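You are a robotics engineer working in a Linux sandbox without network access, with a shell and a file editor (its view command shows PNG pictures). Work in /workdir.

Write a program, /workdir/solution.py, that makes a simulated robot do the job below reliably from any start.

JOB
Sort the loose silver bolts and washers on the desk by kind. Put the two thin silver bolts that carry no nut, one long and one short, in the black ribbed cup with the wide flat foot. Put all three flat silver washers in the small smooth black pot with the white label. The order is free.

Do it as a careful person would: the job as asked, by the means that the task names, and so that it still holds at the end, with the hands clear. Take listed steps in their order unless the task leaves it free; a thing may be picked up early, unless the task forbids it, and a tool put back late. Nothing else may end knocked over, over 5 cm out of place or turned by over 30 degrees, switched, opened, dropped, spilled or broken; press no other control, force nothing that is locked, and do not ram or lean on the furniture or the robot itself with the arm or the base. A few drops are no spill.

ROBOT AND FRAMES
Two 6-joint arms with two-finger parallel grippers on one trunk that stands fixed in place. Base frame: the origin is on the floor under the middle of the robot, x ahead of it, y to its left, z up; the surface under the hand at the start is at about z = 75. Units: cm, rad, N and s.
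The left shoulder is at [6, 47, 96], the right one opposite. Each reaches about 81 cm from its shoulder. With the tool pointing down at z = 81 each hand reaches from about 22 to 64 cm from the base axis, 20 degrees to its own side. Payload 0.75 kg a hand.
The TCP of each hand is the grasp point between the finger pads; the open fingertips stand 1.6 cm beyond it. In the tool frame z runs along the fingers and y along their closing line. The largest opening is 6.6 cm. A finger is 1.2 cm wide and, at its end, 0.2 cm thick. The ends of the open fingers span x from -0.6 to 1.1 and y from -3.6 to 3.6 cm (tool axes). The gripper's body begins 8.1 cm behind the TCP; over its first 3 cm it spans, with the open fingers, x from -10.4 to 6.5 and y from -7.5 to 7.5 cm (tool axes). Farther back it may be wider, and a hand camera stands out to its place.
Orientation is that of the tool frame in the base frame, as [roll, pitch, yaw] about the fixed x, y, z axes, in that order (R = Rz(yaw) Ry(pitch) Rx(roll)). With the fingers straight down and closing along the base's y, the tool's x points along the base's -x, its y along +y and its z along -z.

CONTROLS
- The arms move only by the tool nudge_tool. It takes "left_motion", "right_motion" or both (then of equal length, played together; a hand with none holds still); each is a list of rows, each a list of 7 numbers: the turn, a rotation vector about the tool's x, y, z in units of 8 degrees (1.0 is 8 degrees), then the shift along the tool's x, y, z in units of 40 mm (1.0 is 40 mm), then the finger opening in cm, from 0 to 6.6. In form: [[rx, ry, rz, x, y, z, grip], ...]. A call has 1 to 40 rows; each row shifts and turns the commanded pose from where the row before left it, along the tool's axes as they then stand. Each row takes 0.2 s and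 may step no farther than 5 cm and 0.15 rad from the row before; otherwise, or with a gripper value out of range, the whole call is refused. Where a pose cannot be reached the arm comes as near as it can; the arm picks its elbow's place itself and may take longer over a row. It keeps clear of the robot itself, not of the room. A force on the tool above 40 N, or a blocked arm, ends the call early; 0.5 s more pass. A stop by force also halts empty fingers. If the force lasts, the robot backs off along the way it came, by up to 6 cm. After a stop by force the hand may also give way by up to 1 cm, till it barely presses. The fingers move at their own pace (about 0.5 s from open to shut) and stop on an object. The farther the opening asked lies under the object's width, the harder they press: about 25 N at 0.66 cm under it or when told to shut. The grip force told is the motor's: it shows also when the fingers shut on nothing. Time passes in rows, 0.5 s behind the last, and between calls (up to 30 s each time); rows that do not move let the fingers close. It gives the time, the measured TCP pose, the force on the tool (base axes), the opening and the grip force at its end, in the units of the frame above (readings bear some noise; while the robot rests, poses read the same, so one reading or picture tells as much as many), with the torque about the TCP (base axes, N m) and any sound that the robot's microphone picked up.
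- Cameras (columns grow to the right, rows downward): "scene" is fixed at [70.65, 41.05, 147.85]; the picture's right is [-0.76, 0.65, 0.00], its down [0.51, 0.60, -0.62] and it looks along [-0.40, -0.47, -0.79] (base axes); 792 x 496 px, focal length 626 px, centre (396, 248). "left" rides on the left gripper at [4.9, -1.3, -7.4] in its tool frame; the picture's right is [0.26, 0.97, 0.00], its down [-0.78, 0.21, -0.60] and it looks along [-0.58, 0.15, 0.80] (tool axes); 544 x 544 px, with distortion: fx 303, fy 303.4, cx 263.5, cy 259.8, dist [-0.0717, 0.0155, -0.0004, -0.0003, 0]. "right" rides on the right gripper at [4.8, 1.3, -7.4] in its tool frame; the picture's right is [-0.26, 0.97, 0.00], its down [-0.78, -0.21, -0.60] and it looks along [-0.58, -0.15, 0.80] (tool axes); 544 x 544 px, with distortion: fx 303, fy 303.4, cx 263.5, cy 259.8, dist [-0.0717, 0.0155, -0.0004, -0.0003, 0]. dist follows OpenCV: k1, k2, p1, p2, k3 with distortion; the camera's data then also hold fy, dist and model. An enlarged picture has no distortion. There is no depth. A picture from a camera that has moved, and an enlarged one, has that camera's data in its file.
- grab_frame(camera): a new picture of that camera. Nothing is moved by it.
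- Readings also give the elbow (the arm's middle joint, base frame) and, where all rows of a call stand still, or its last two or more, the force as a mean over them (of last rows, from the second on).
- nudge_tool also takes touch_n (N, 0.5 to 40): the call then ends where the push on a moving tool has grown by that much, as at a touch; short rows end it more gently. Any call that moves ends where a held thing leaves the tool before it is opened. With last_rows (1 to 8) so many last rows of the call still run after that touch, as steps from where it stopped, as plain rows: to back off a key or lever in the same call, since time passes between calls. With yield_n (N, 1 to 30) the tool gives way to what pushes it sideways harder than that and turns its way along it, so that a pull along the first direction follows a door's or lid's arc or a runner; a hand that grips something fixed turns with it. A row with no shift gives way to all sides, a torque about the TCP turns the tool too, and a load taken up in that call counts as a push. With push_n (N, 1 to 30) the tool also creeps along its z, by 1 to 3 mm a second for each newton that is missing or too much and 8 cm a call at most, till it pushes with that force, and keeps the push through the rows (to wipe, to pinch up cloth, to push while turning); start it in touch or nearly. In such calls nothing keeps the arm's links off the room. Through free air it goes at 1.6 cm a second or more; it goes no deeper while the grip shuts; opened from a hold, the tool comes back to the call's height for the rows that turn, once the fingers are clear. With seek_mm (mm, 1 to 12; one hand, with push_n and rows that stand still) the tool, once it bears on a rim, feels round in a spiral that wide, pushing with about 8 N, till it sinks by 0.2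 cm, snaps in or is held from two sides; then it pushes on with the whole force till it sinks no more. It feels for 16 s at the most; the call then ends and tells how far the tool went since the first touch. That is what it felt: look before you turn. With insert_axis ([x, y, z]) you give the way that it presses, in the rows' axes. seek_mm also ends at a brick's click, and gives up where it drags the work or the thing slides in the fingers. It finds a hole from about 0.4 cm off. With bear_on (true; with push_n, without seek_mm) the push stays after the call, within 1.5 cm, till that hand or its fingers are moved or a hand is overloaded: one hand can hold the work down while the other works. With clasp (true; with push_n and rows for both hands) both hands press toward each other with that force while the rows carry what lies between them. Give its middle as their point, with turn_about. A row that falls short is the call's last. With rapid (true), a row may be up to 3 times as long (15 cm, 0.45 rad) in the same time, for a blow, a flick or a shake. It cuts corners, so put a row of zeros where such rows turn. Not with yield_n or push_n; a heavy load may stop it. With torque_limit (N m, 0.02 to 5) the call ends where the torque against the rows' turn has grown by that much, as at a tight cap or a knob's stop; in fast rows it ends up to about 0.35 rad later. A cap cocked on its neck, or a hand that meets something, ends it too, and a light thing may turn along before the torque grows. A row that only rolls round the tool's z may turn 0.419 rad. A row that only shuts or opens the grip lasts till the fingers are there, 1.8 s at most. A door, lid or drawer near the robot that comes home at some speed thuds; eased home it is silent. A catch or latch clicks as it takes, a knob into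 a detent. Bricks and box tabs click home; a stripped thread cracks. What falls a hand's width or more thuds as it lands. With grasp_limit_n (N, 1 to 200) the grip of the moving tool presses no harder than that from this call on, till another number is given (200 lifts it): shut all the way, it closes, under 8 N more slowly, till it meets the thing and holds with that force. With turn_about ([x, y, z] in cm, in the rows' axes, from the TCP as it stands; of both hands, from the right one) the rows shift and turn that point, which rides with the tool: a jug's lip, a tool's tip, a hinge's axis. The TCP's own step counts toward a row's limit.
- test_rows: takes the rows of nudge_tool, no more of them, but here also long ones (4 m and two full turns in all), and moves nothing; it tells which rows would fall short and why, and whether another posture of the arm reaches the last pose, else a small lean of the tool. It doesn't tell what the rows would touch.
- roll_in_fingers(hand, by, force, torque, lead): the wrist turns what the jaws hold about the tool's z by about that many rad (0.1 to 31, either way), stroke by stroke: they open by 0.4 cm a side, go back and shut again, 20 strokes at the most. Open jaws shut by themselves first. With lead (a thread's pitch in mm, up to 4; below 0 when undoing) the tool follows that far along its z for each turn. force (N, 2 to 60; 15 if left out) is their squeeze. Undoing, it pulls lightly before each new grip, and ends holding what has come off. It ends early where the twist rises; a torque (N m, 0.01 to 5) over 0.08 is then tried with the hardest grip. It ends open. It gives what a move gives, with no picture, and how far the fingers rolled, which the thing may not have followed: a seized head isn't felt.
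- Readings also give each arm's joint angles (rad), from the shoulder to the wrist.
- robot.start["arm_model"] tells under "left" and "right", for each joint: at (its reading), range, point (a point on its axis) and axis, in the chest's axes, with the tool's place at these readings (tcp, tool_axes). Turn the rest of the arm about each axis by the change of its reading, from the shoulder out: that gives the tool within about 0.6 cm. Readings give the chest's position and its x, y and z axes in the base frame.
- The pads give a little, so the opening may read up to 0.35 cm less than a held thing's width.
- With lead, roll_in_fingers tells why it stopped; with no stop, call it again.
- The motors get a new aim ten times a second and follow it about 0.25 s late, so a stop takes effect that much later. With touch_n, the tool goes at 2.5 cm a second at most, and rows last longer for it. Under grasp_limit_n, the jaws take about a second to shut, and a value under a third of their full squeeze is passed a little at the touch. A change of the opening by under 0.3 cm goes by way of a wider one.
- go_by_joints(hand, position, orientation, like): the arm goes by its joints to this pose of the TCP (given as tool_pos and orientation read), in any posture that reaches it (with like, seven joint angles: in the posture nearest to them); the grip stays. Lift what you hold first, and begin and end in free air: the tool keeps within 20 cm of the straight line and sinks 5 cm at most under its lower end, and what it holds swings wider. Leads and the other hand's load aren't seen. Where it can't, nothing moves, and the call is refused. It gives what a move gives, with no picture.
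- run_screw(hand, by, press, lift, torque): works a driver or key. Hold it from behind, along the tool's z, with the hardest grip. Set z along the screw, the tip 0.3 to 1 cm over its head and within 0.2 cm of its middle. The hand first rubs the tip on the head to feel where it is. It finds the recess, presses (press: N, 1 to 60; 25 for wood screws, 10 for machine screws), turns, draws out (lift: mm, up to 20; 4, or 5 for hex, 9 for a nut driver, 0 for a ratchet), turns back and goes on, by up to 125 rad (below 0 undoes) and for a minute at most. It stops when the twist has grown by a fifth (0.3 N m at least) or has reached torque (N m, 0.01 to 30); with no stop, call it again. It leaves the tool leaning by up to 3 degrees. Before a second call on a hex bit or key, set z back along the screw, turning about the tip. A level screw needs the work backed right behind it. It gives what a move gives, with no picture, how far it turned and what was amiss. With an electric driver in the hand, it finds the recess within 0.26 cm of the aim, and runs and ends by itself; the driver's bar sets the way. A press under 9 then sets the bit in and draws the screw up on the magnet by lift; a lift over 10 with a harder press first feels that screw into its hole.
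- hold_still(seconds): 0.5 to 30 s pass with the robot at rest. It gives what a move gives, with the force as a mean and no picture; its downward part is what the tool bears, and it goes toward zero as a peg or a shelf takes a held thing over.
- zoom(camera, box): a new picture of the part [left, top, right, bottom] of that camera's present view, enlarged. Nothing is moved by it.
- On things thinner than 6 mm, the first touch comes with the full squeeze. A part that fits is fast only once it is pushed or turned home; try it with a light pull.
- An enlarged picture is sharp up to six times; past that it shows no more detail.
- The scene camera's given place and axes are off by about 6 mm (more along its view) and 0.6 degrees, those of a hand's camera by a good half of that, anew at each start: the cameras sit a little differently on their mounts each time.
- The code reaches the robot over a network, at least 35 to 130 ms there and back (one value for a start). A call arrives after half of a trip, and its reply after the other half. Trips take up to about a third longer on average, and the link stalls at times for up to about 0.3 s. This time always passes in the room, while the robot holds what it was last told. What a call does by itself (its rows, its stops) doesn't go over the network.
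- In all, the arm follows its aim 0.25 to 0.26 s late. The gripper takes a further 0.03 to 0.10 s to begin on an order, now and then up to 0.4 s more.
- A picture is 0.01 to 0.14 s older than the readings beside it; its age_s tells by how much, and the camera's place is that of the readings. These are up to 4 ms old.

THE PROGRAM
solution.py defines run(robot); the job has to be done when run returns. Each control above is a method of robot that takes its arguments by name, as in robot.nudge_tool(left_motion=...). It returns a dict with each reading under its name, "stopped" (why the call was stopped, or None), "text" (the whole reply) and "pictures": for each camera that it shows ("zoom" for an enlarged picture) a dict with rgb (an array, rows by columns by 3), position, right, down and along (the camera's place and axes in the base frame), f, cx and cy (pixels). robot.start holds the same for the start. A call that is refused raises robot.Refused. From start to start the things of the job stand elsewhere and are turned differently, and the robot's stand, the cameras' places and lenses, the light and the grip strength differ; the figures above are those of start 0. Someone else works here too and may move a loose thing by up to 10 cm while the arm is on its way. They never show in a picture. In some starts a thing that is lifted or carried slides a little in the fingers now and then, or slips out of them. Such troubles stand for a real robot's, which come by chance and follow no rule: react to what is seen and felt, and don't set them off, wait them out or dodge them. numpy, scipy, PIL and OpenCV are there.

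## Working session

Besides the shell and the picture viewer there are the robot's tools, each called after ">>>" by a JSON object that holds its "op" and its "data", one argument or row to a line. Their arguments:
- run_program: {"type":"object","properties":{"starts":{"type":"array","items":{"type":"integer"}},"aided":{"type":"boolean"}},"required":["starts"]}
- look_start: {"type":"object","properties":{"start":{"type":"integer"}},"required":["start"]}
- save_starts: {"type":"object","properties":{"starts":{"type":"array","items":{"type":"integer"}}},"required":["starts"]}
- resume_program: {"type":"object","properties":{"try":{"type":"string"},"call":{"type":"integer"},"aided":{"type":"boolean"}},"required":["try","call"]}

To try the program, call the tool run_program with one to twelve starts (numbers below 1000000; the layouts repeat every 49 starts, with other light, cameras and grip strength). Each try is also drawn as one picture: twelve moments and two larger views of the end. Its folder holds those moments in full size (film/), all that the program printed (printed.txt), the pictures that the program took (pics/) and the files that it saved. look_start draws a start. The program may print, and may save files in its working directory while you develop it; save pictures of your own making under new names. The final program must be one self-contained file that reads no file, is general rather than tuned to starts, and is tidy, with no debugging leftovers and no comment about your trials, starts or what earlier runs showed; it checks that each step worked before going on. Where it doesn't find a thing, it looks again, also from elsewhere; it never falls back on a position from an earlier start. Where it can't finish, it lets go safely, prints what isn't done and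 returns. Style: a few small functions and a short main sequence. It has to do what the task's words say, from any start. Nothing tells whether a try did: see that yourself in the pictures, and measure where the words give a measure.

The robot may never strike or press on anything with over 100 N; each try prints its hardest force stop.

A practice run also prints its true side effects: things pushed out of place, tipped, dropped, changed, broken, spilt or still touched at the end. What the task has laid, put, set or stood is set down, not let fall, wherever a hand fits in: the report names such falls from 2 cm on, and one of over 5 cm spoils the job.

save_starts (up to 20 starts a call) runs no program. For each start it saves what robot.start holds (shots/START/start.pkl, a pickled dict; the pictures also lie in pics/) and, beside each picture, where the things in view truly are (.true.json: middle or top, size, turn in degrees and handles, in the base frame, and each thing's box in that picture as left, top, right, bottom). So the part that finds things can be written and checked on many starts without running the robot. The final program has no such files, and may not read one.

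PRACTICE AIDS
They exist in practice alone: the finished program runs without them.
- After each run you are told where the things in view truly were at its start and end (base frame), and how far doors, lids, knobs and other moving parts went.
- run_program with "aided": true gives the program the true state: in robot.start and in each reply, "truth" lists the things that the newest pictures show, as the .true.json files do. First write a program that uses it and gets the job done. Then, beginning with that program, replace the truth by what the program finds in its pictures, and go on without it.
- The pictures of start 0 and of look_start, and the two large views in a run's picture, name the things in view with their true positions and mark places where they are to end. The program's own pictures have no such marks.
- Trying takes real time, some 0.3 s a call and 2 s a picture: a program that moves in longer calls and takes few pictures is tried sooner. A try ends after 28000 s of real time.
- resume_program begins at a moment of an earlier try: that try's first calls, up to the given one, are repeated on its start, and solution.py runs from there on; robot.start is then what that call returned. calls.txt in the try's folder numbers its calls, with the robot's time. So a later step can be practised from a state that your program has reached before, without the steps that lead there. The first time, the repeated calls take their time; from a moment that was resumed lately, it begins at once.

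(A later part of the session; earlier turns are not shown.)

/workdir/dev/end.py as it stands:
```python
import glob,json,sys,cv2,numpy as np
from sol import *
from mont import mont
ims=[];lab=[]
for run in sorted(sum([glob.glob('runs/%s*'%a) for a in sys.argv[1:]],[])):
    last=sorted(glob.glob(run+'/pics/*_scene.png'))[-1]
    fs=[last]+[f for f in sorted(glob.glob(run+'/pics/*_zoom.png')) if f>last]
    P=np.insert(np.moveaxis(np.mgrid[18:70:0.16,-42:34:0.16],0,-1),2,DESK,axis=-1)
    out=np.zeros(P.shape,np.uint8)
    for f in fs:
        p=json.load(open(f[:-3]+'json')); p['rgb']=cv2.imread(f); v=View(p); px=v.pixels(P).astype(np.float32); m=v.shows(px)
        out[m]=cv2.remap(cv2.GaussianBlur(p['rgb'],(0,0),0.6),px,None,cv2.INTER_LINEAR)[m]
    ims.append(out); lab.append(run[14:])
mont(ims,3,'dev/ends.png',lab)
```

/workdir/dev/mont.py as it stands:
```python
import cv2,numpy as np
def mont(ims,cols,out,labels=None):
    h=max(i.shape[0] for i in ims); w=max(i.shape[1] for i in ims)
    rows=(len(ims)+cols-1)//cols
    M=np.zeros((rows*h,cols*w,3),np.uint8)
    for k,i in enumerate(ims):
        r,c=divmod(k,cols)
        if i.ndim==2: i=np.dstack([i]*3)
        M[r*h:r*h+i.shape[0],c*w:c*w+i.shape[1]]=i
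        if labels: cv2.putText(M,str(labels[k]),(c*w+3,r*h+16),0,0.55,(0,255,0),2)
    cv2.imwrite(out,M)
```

View /workdir/dev/ends.png

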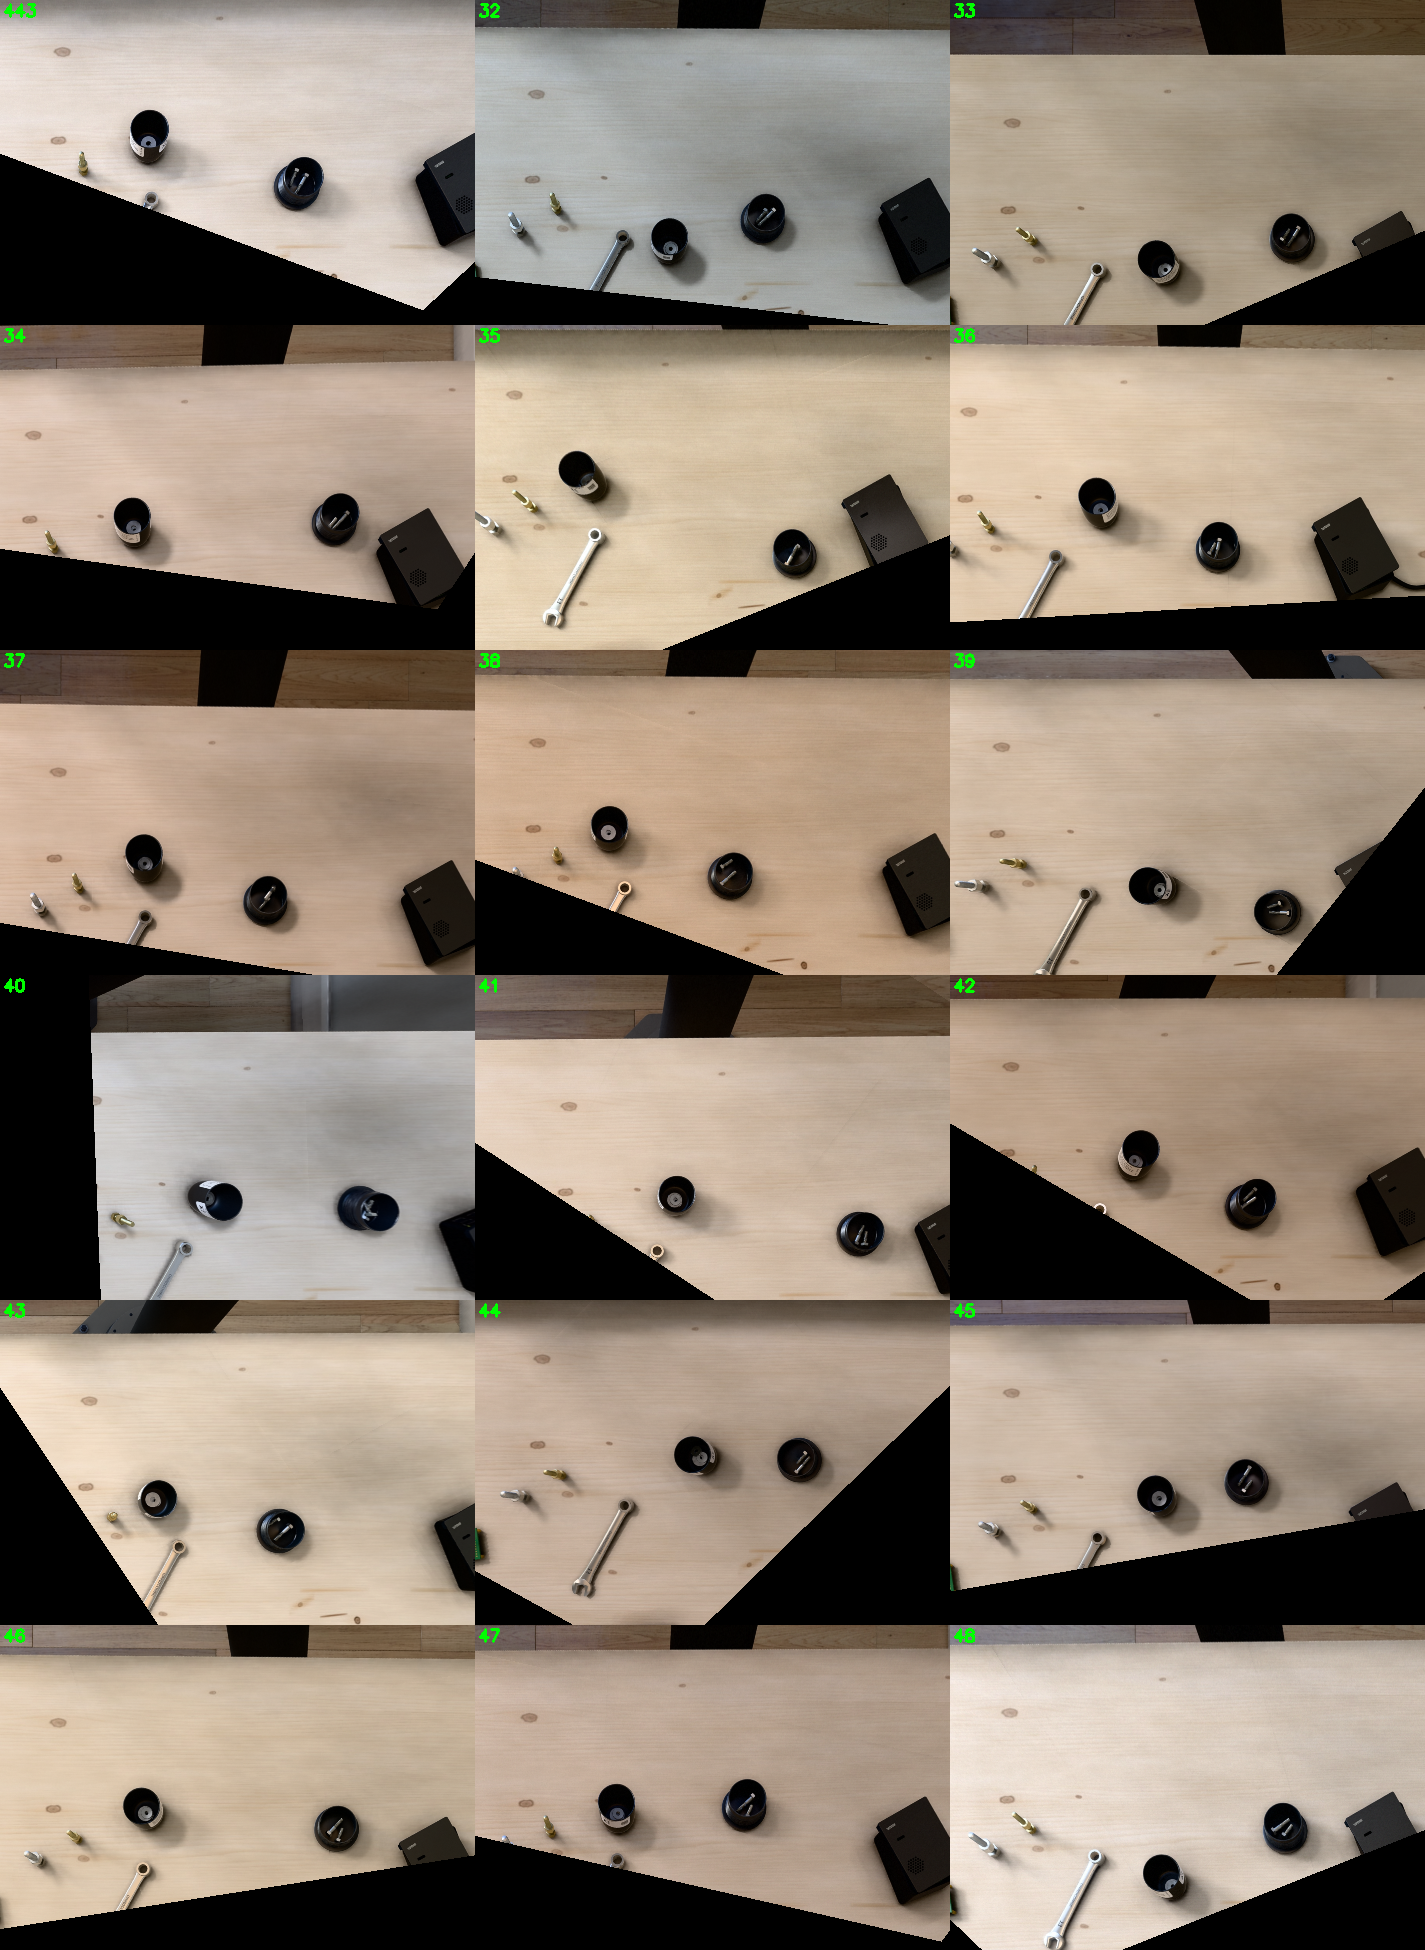

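```bash
cd /workdir && for r in runs/037_start44 runs/037_start48; do echo == $r; ls $r; cat $r/printed.txt | tail -30; done
```

```text
== runs/037_start44
calls.txt
film
film.png
pics
printed.txt
solution.py
Looking again: the right arm stopped in row 11 (right hand): the held thing left the tool; the commanded pose is now the measured one
Not done, or not seen going in: 1 of the parts for the pot
== runs/037_start48
calls.txt
film
film.png
pics
printed.txt
solution.py
Looking again: the right arm stopped in row 4 (right hand): the held thing left the tool; the commanded pose is now the measured one
Looking again: the right arm stopped in row 18 (right hand): the held thing left the tool; the commanded pose is now the measured one
Not done, or not seen going in: 1 of the parts for the pot
```

```bash
cd /workdir && for r in runs/037_start44 runs/037_start48; do echo == $r; cmp $r/solution.py solution.py && echo "same program"; grep -n -i -B2 -A2 "left the tool" $r/calls.txt | cut -c1-330; done; head -3 runs/037_start48/calls.txt | cut -c1-300
```

```text
== runs/037_start44
same program
== runs/037_start48
same program
1 4.3 s nudge_tool
2 8.8 s nudge_tool
3 10.6 s nudge_tool
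```

View /workdir/runs/037_start48/film.png

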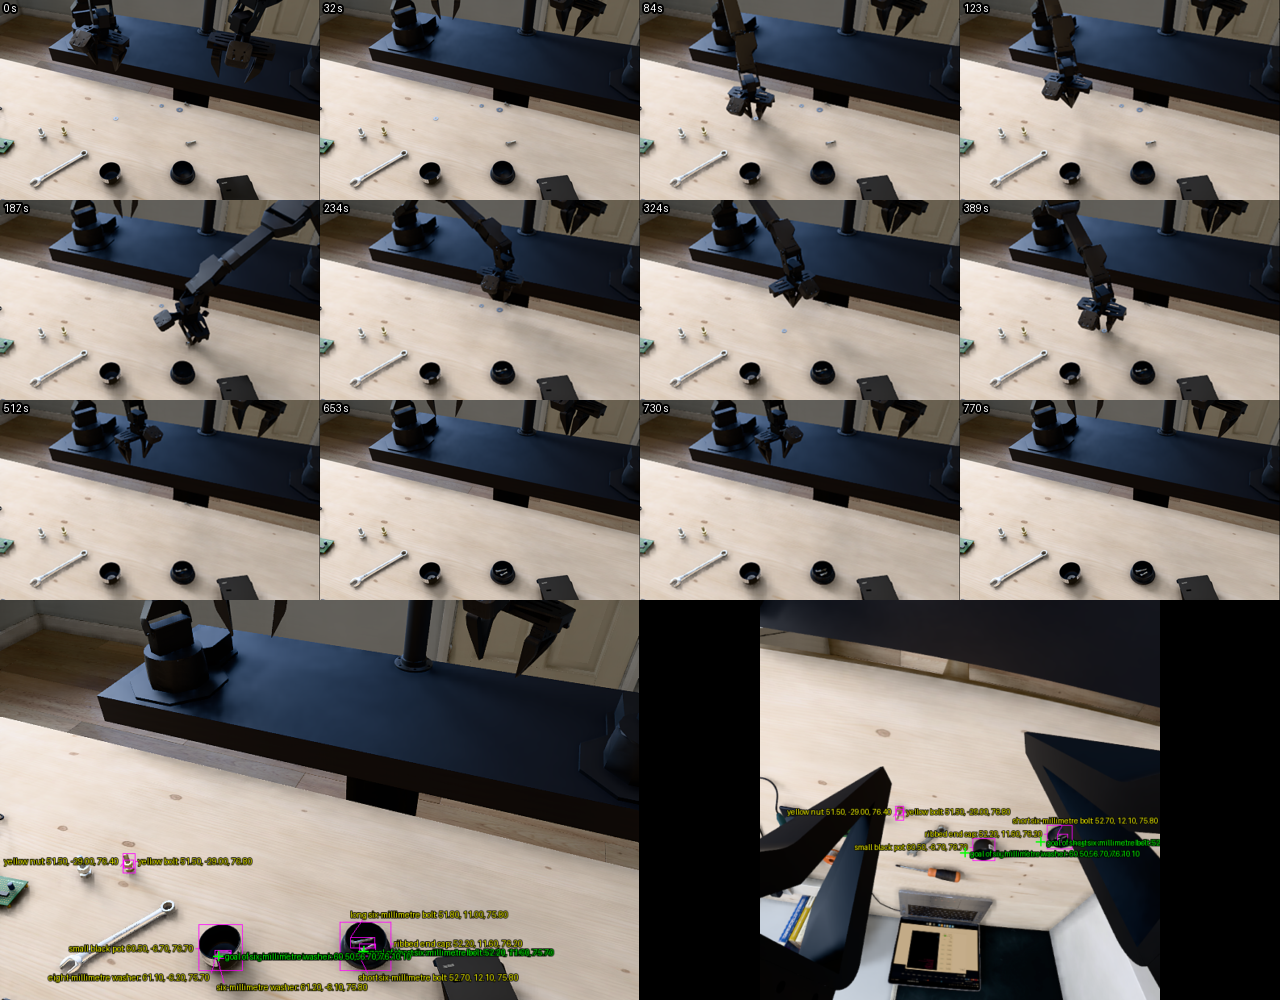

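>>> {"op": "run_program", "data": {
  "starts": [7003,7011,7019,7027,7035,7043,7051,7058,7066,7074]
}}

```text
start 7003: the program ran to its end; ended at 326 s after 169 calls; force stops 0; side effects: none; picture: runs/038_start7003/film.png
truly, at the start (base frame, cm): long six-millimetre bolt middle [39.6, 22.1, 75.4], turned -11.0 degrees; ribbed end cap middle [47.5, 5.2, 76.2], turned -96.0 degrees; short six-millimetre bolt middle [35.2, 8.4, 75.4], turned 165.0 degrees; eight-millimetre washer middle [25.8, -4.0, 75.1], turned 95.0 degrees; small black pot middle [50.5, -8.6, 76.7], turned -32.0 degrees; six-millimetre washer middle [31.3, -8.8, 75.1], turned -91.0 degrees; six-millimetre washer middle [38.3, -10.6, 75.1], turned 109.0 degrees; vented controller lid middle [55.9, 27.8, 78.4], turned -61.0 degrees; controller power button middle [52.8, 31.0, 76.8], slid to -0.0 (shut 0.0, open 0.2); black controller box middle [56.6, 28.1, 76.6], turned -69.0 degrees; yellow bolt middle [51.5, -29.0, 76.8], turned -78.0 degrees; yellow nut middle [51.5, -29.0, 76.4], turned -78.0 degrees; big silver bolt middle [55.0, -35.0, 77.1], turned -78.0 degrees; big silver nut middle [55.0, -35.0, 76.5], turned -78.0 degrees; medium spanner middle [63.0, -22.0, 75.4], turned -28.0 degrees; short five-millimetre bolt middle [50.2, 49.1, 75.3], turned -50.0 degrees
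truly, at the end (base frame, cm): long six-millimetre bolt middle [47.8, 6.2, 75.8], turned -40.0 degrees; ribbed end cap middle [47.5, 5.2, 76.2], turned -96.0 degrees; short six-millimetre bolt middle [46.9, 5.6, 75.8], turned 133.0 degrees; small black pot middle [50.5, -8.6, 76.7], turned -32.0 degrees; controller power button middle [52.8, 31.0, 76.8], slid to -0.0 (shut 0.0, open 0.2); vented controller lid middle [55.9, 27.8, 78.4], turned -61.0 degrees; black controller box middle [56.6, 28.1, 76.6], turned -69.0 degrees; black controller box cord middle [66.7, 52.8, 76.4]; yellow bolt middle [51.5, -29.0, 76.8], turned -78.0 degrees; yellow nut middle [51.5, -29.0, 76.4], turned -78.0 degrees
truly, parts that move: controller power button slides from 0 (shut) to 2 (open) mm: -0 at the start, -0 to -0 on the way, -0 at the end

start 7011: the program ran to its end; ended at 355 s after 178 calls; force stops 0; side effects: none; picture: runs/038_start7011/film.png
truly, at the start (base frame, cm): long six-millimetre bolt middle [35.2, 27.3, 75.4], turned -157.0 degrees; ribbed end cap middle [57.1, 14.8, 76.2], turned -20.0 degrees; short six-millimetre bolt middle [27.6, 10.1, 75.4], turned 133.0 degrees; eight-millimetre washer middle [32.8, 4.1, 75.1], turned 57.0 degrees; small black pot middle [48.2, -17.6, 76.7], turned 153.0 degrees; six-millimetre washer middle [27.0, -11.8, 75.1], turned -15.0 degrees; six-millimetre washer middle [34.3, -19.3, 75.1], turned -154.0 degrees; yellow bolt middle [51.5, -24.0, 76.8], turned -78.0 degrees; yellow nut middle [51.5, -24.0, 76.4], turned -78.0 degrees; big silver bolt middle [55.0, -30.0, 77.1], turned -78.0 degrees; big silver nut middle [55.0, -30.0, 76.5], turned -78.0 degrees; vented controller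 lid middle [55.9, 32.8, 78.4], turned -61.0 degrees; medium spanner middle [63.0, -17.0, 75.4], turned -28.0 degrees; black controller box middle [56.6, 33.1, 76.6], turned -69.0 degrees
truly, at the end (base frame, cm): long six-millimetre bolt middle [56.4, 14.7, 75.8], turned 151.0 degrees; ribbed end cap middle [57.1, 14.8, 76.2], turned -20.0 degrees; short six-millimetre bolt middle [58.1, 14.8, 75.8], turned 161.0 degrees; eight-millimetre washer middle [48.0, -17.8, 75.8], turned 19.0 degrees; small black pot middle [48.2, -17.6, 76.7], turned 153.0 degrees

start 7019: the program ran to its end; ended at 346 s after 183 calls; force stops 0; side effects: none; picture: runs/038_start7019/film.png
truly, at the start (base frame, cm): long six-millimetre bolt middle [38.8, 16.0, 75.4], turned -7.0 degrees; ribbed end cap middle [61.4, 13.4, 76.2], turned -24.0 degrees; short six-millimetre bolt middle [23.3, 11.4, 75.4], turned -82.0 degrees; eight-millimetre washer middle [30.5, 6.8, 75.1], turned 43.0 degrees; small black pot middle [47.7, 3.0, 76.7], turned -134.0 degrees; six-millimetre washer middle [31.5, -10.3, 75.1], turned 144.0 degrees; six-millimetre washer middle [42.6, -16.6, 75.1], turned -122.0 degrees; yellow bolt middle [51.5, -19.0, 76.8], turned -78.0 degrees; yellow nut middle [51.5, -19.0, 76.4], turned -78.0 degrees; vented controller lid middle [55.9, 37.8, 78.4], turned -61.0 degrees; black controller box middle [56.6, 38.1, 76.6], turned -69.0 degrees; big silver bolt middle [55.0, -25.0, 77.1], turned -78.0 degrees; big silver nut middle [55.0, -25.0, 76.5], turned -78.0 degrees; medium spanner middle [63.0, -12.0, 75.4], turned -28.0 degrees
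truly, at the end (base frame, cm): long six-millimetre bolt middle [61.6, 13.7, 75.8], turned -31.0 degrees; ribbed end cap middle [61.4, 13.4, 76.2], turned -24.0 degrees; short six-millimetre bolt middle [61.5, 12.7, 75.8], turned -29.0 degrees; eight-millimetre washer middle [47.8, 2.8, 75.5], turned -2.0 degrees; small black pot middle [47.6, 3.0, 76.7], turned -135.0 degrees; six-millimetre washer middle [48.4, 3.8, 75.8], turned -174.0 degrees; six-millimetre washer middle [48.0, 4.0, 75.7], turned -66.0 degrees
truly, parts that move: touch pad slides from 0 (shut) to 1 (open) mm: -0 at the start, -0 to -0 on the way, -0 at the end

start 7027: the program ran to its end; ended at 345 s after 183 calls; force stops 0; side effects: none; picture: runs/038_start7027/film.png
truly, at the start (base frame, cm): long six-millimetre bolt middle [42.8, 19.9, 75.4], turned 64.0 degrees; ribbed end cap middle [52.3, 15.1, 76.2], turned -53.0 degrees; short six-millimetre bolt middle [26.2, 17.5, 75.4], turned 36.0 degrees; eight-millimetre washer middle [31.5, -1.1, 75.1], turned -163.0 degrees; small black pot middle [56.5, -5.4, 76.7], turned 135.0 degrees; six-millimetre washer middle [33.6, -7.4, 75.1], turned -1.0 degrees; six-millimetre washer middle [40.0, -19.1, 75.1], turned -37.0 degrees; yellow bolt middle [51.5, -24.0, 76.8], turned -78.0 degrees; yellow nut middle [51.5, -24.0, 76.4], turned -78.0 degrees; big silver bolt middle [55.0, -30.0, 77.1], turned -78.0 degrees; big silver nut middle [55.0, -30.0, 76.5], turned -78.0 degrees; medium spanner middle [63.0, -17.0, 75.4], turned -28.0 degrees; vented controller lid middle [55.9, 32.8, 78.4], turned -61.0 degrees; black controller box middle [56.6, 33.1, 76.6], turned -69.0 degrees
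truly, at the end (base frame, cm): long six-millimetre bolt middle [52.4, 14.4, 75.8], turned 150.0 degrees; ribbed end cap middle [52.3, 15.1, 76.2], turned -54.0 degrees; short six-millimetre bolt middle [51.9, 15.5, 75.8], turned -36.0 degrees; small black pot middle [56.4, -5.5, 76.7], turned 134.0 degrees; six-millimetre washer middle [56.9, -5.1, 75.8], turned -7.0 degrees; yellow bolt middle [51.5, -24.0, 76.8], turned -78.0 degrees

start 7035: the program ran to its end; ended at 621 s after 288 calls; force stops 0; side effects: none; picture: runs/038_start7035/film.png
truly, at the start (base frame, cm): long six-millimetre bolt middle [42.7, 11.4, 75.4], turned 9.0 degrees; ribbed end cap middle [56.5, 10.3, 76.2], turned 173.0 degrees; short six-millimetre bolt middle [39.0, -0.4, 75.4], turned -29.0 degrees; eight-millimetre washer middle [38.1, -7.2, 75.1], turned -112.0 degrees; small black pot middle [57.1, -6.4, 76.7], turned -32.0 degrees; six-millimetre washer middle [33.3, -10.6, 75.1], turned -15.0 degrees; six-millimetre washer middle [42.6, -27.5, 75.1], turned 60.0 degrees; vented controller lid middle [60.9, 27.8, 78.4], turned -61.0 degrees; black controller box middle [61.6, 28.1, 76.6], turned -69.0 degrees; yellow bolt middle [56.5, -29.0, 76.8], turned -78.0 degrees; yellow nut middle [56.5, -29.0, 76.4], turned -78.0 degrees; big silver bolt middle [60.0, -35.0, 77.1], turned -78.0 degrees; big silver nut middle [60.0, -35.0, 76.5], turned -78.0 degrees; medium spanner middle [68.0, -22.0, 75.4], turned -28.0 degrees
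truly, at the end (base frame, cm): long six-millimetre bolt middle [56.0, 10.3, 75.8], turned -35.0 degrees; ribbed end cap middle [56.4, 10.3, 76.2], turned 174.0 degrees; short six-millimetre bolt middle [56.7, 11.2, 75.8], turned -37.0 degrees; eight-millimetre washer middle [57.4, -6.3, 75.8], turned -51.0 degrees; small black pot middle [57.1, -6.6, 76.7], turned -31.0 degrees
truly, parts that move: controller power button slides from 0 (shut) to 2 (open) mm: -0 at the start, -0 to -0 on the way, -0 at the end
Looking again: the right arm stopped in row 9 (right hand): the held thing left the tool; the commanded pose is now the measured one

start 7043: the program ran to its end; ended at 343 s after 184 calls; force stops 0; side effects: none; picture: runs/038_start7043/film.png
truly, at the start (base frame, cm): long six-millimetre bolt middle [46.4, 10.3, 75.4], turned -113.0 degrees; ribbed end cap middle [54.6, 2.1, 76.2], turned -108.0 degrees; short six-millimetre bolt middle [28.5, 5.5, 75.4], turned 65.0 degrees; eight-millimetre washer middle [35.5, -3.8, 75.1], turned 36.0 degrees; small black pot middle [48.8, -16.5, 76.7], turned -114.0 degrees; six-millimetre washer middle [35.5, -20.1, 75.1], turned 38.0 degrees; six-millimetre washer middle [45.2, -30.1, 75.1], turned -113.0 degrees; vented controller lid middle [55.9, 22.8, 78.4], turned -61.0 degrees; black controller box middle [56.6, 23.1, 76.6], turned -69.0 degrees; yellow bolt middle [51.5, -34.0, 76.8], turned -78.0 degrees; yellow nut middle [51.5, -34.0, 76.4], turned -78.0 degrees
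truly, at the end (base frame, cm): long six-millimetre bolt middle [54.5, 2.2, 75.8], turned -40.0 degrees; ribbed end cap middle [54.6, 2.1, 76.2], turned -108.0 degrees; short six-millimetre bolt middle [55.7, 2.6, 75.8], turned 128.0 degrees; eight-millimetre washer middle [48.6, -16.3, 75.7], turned 66.0 degrees; small black pot middle [48.7, -16.4, 76.7], turned -115.0 degrees; six-millimetre washer middle [48.5, -16.4, 75.8], turned 80.0 degrees

start 7051: the program ran to its end; ended at 480 s after 241 calls; force stops 0; side effects: none; picture: runs/038_start7051/film.png
truly, at the start (base frame, cm): long six-millimetre bolt middle [39.4, 17.8, 75.4], turned 169.0 degrees; ribbed end cap middle [43.7, 9.1, 76.2], turned -44.0 degrees; short six-millimetre bolt middle [25.0, 8.8, 75.4], turned -112.0 degrees; eight-millimetre washer middle [26.9, -8.4, 75.1], turned 131.0 degrees; small black pot middle [43.6, -6.5, 76.7], turned 147.0 degrees; six-millimetre washer middle [22.6, -10.7, 75.1], turned -72.0 degrees; six-millimetre washer middle [37.5, -22.7, 75.1], turned 21.0 degrees; yellow bolt middle [46.5, -29.0, 76.8], turned -78.0 degrees; yellow nut middle [46.5, -29.0, 76.4], turned -78.0 degrees; big silver bolt middle [50.0, -35.0, 77.1], turned -78.0 degrees; big silver nut middle [50.0, -35.0, 76.5], turned -78.0 degrees; vented controller lid middle [50.9, 27.8, 78.4], turned -61.0 degrees; medium spanner middle [58.0, -22.0, 75.4], turned -28.0 degrees; black controller box middle [51.6, 28.1, 76.6], turned -69.0 degrees
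truly, at the end (base frame, cm): long six-millimetre bolt middle [38.1, 9.8, 75.8], turned 103.0 degrees; ribbed end cap middle [37.1, 9.8, 76.2], turned -44.0 degrees; short six-millimetre bolt middle [36.7, 9.6, 75.8], turned -57.0 degrees; eight-millimetre washer middle [43.7, -6.3, 75.7], turned 180.0 degrees; small black pot middle [43.6, -6.5, 76.7], turned 147.0 degrees; six-millimetre washer middle [43.4, -6.6, 75.8], turned -2.0 degrees; yellow bolt middle [46.5, -29.0, 76.8], turned -78.0 degrees; yellow nut middle [46.5, -29.0, 76.4], turned -78.0 degrees; vented controller lid middle [50.9, 27.8, 78.4], turned -61.0 degrees; black controller box middle [51.6, 28.1, 76.6], turned -69.0 degrees
Looking again: the cup is not where it was seen

start 7058: the program ran to its end; ended at 420 s after 221 calls; force stops 0; side effects: none; picture: runs/038_start7058/film.png
truly, at the start (base frame, cm): long six-millimetre bolt middle [41.8, 11.2, 75.4], turned 10.0 degrees; ribbed end cap middle [49.1, 4.2, 76.2], turned 176.0 degrees; short six-millimetre bolt middle [22.5, 7.6, 75.4], turned -128.0 degrees; eight-millimetre washer middle [21.6, 2.5, 75.1], turned -142.0 degrees; small black pot middle [42.9, -19.1, 76.7], turned 109.0 degrees; six-millimetre washer middle [32.2, -1.0, 75.1], turned -102.0 degrees; six-millimetre washer middle [36.5, -11.8, 75.1], turned -96.0 degrees; yellow bolt middle [46.5, -29.0, 76.8], turned -78.0 degrees; yellow nut middle [46.5, -29.0, 76.4], turned -78.0 degrees; vented controller lid middle [50.9, 27.8, 78.4], turned -61.0 degrees; black controller box middle [51.6, 28.1, 76.6], turned -69.0 degrees; big silver bolt middle [50.0, -35.0, 77.1], turned -78.0 degrees; big silver nut middle [50.0,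 -35.0, 76.5], turned -78.0 degrees; medium spanner middle [58.0, -22.0, 75.4], turned -28.0 degrees
truly, at the end (base frame, cm): long six-millimetre bolt middle [48.9, 4.5, 75.8], turned -44.0 degrees; ribbed end cap middle [49.1, 4.2, 76.2], turned 176.0 degrees; short six-millimetre bolt middle [50.3, 5.2, 75.8], turned -58.0 degrees; eight-millimetre washer middle [42.6, -19.1, 75.8], turned -94.0 degrees; small black pot middle [42.9, -19.1, 76.7], turned 109.0 degrees; yellow bolt middle [46.5, -29.0, 76.8], turned -78.0 degrees; vented controller lid middle [50.9, 27.8, 78.4], turned -61.0 degrees
Looking again: the right arm stopped in row 11 (right hand): the held thing left the tool; the commanded pose is now the measured one

start 7066: the program ran to its end; ended at 408 s after 217 calls; force stops 0; side effects: none; picture: runs/038_start7066/film.png
truly, at the start (base frame, cm): long six-millimetre bolt middle [39.1, 13.0, 75.4], turned -1.0 degrees; ribbed end cap middle [48.8, 3.7, 76.2], turned 170.0 degrees; short six-millimetre bolt middle [25.1, 11.6, 75.4], turned 44.0 degrees; eight-millimetre washer middle [35.7, 5.1, 75.1], turned -94.0 degrees; small black pot middle [59.5, 4.8, 76.7], turned 11.0 degrees; six-millimetre washer middle [25.6, -1.8, 75.1], turned -109.0 degrees; six-millimetre washer middle [37.4, -11.5, 75.1], turned -98.0 degrees; yellow bolt middle [51.5, -19.0, 76.8], turned -78.0 degrees; yellow nut middle [51.5, -19.0, 76.4], turned -78.0 degrees; big silver bolt middle [55.0, -25.0, 77.1], turned -78.0 degrees; big silver nut middle [55.0, -25.0, 76.5], turned -78.0 degrees; vented controller lid middle [55.9, 37.8, 78.4], turned -61.0 degrees
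truly, at the end (base frame, cm): long six-millimetre bolt middle [47.9, 3.4, 75.8], turned -51.0 degrees; ribbed end cap middle [48.7, 3.8, 76.2], turned 170.0 degrees; short six-millimetre bolt middle [49.7, 4.2, 75.8], turned 175.0 degrees; eight-millimetre washer middle [59.7, 4.1, 75.7], turned -145.0 degrees; small black pot middle [59.0, 4.8, 76.7], turned 10.0 degrees; six-millimetre washer middle [59.5, 4.4, 75.8], turned -144.0 degrees; six-millimetre washer middle [59.7, 4.1, 75.5], turned -84.0 degrees; yellow bolt middle [51.5, -19.0, 76.8], turned -78.0 degrees; yellow nut middle [51.5, -19.0, 76.4], turned -78.0 degrees
truly, parts that move: touch pad slides from 0 (shut) to 1 (open) mm: -0 at the start, -0 to -0 on the way, -0 at the end

start 7074: the program ran to its end; ended at 351 s after 182 calls; force stops 0; side effects: none; picture: runs/038_start7074/film.png
truly, at the start (base frame, cm): long six-millimetre bolt middle [42.0, 15.0, 75.4], turned 59.0 degrees; ribbed end cap middle [51.4, -1.9, 76.2], turned -161.0 degrees; short six-millimetre bolt middle [25.5, 6.8, 75.4], turned -15.0 degrees; eight-millimetre washer middle [27.8, -3.8, 75.1], turned -65.0 degrees; small black pot middle [51.8, -14.4, 76.7], turned 156.0 degrees; six-millimetre washer middle [33.2, -10.5, 75.1], turned -172.0 degrees; six-millimetre washer middle [36.4, -21.1, 75.1], turned -133.0 degrees; vented controller lid middle [55.9, 22.8, 78.4], turned -61.0 degrees; black controller box middle [56.6, 23.1, 76.6], turned -69.0 degrees
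truly, at the end (base frame, cm): long six-millimetre bolt middle [52.1, -1.4, 75.8], turned 142.0 degrees; ribbed end cap middle [51.4, -1.9, 76.2], turned -161.0 degrees; short six-millimetre bolt middle [50.8, -1.7, 75.8], turned -40.0 degrees; eight-millimetre washer middle [51.8, -14.8, 75.8], turned -39.0 degrees; small black pot middle [51.9, -14.5, 76.7], turned 155.0 degrees
```

```bash
cd /workdir && python3 dev/end.py 038 && ls runs/038_start7003/pics/*.png | tail -22 | xargs -n1 basename | tr '\n' ' '
```

```text
021_zoom.png 027_left.png 032_left.png 048_left.png 066_right.png 070_right.png 086_right.png 098_right.png 102_right.png 118_right.png 130_right.png 134_right.png 150_right.png 163_left.png 168_left.png 184_left.png 195_scene.png 196_zoom.png 197_zoom.png 198_zoom.png 199_zoom.png 200_zoom.png 
```

View /workdir/runs/038_start7003/film.png

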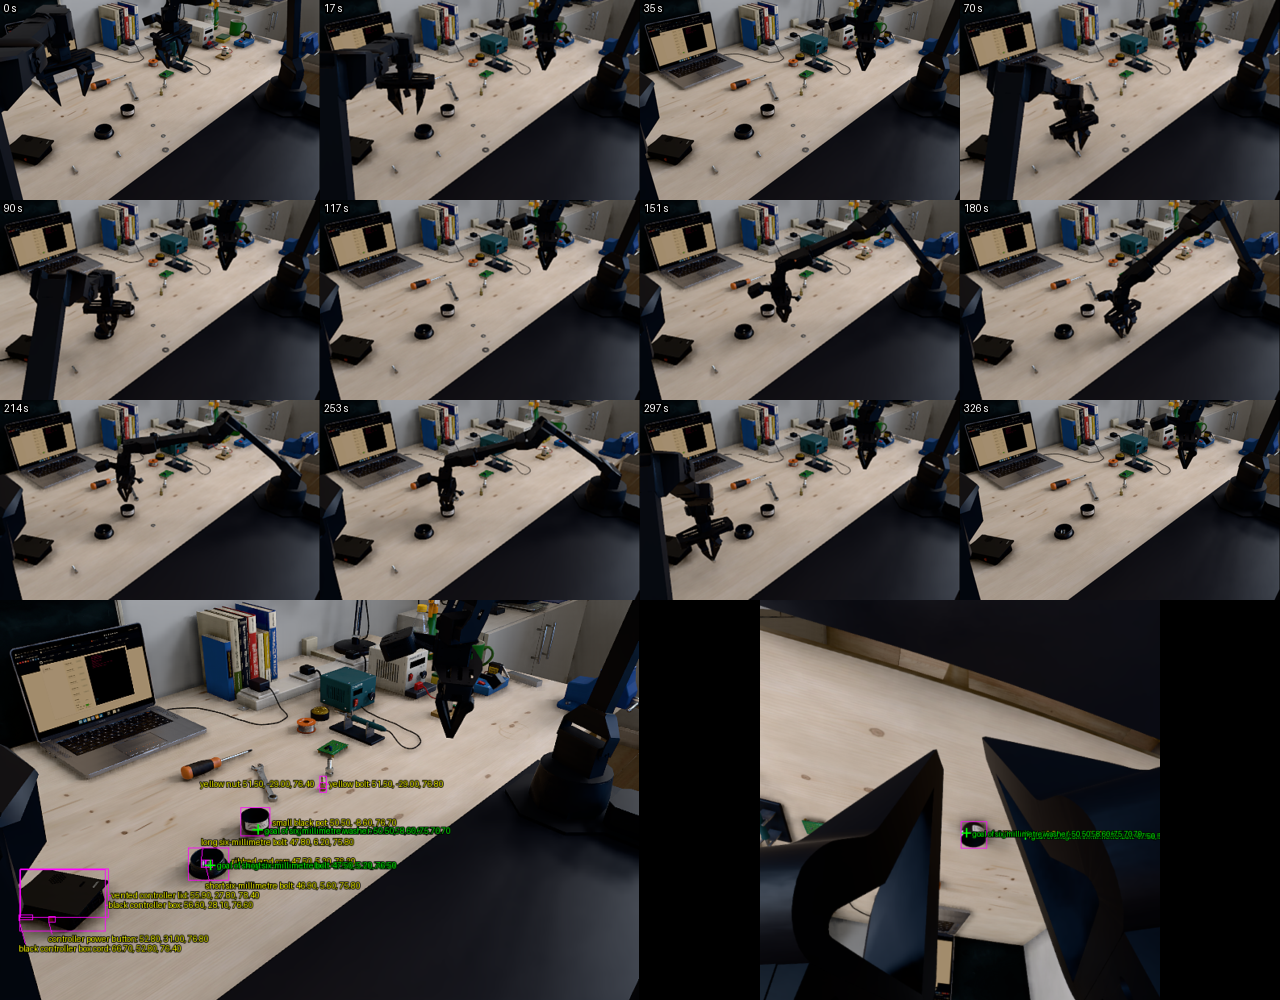

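View /workdir/runs/038_start7051/film.png

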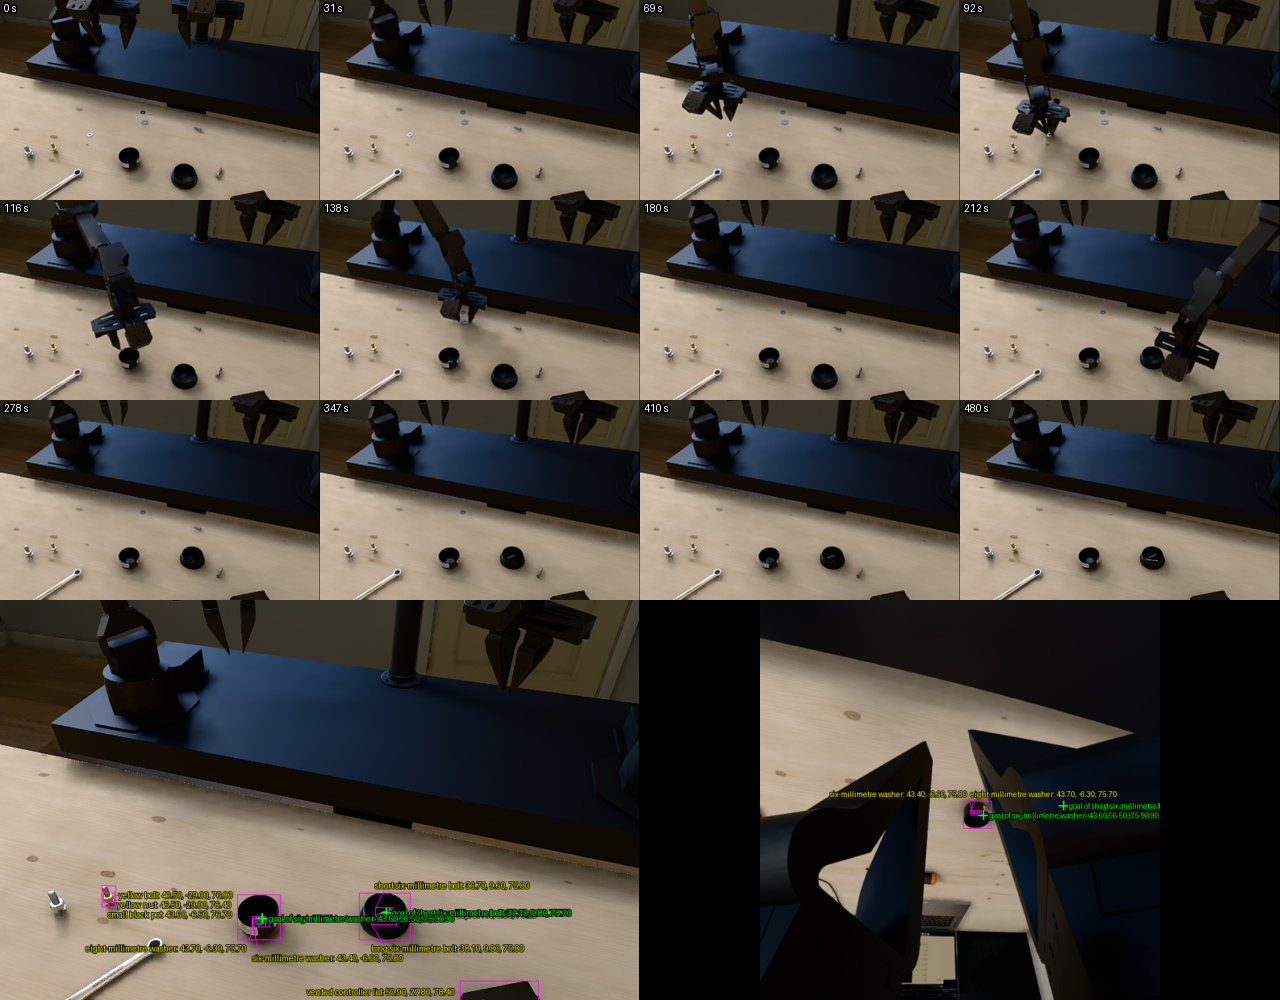

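```bash
cd /workdir && python3 - <<'E'
import cv2,numpy as np
ims=[]
for n in ['086_right','118_right','150_right','184_left']:
    im=cv2.imread('runs/038_start7003/pics/%s.png'%n)
    im=(255*(im/255.)**0.6).astype(np.uint8)
    im=cv2.resize(im,None,fx=1.4,fy=1.4,interpolation=cv2.INTER_CUBIC)
    cv2.putText(im,n,(5,20),0,0.7,(0,255,0),2); ims.append(im)
cv2.imwrite('dev/pot7003.png',np.vstack([np.hstack(ims[:2]),np.hstack(ims[2:])]))
E
cmp solution.py dev/final_034.py && echo unchanged
```

```text
unchanged
```

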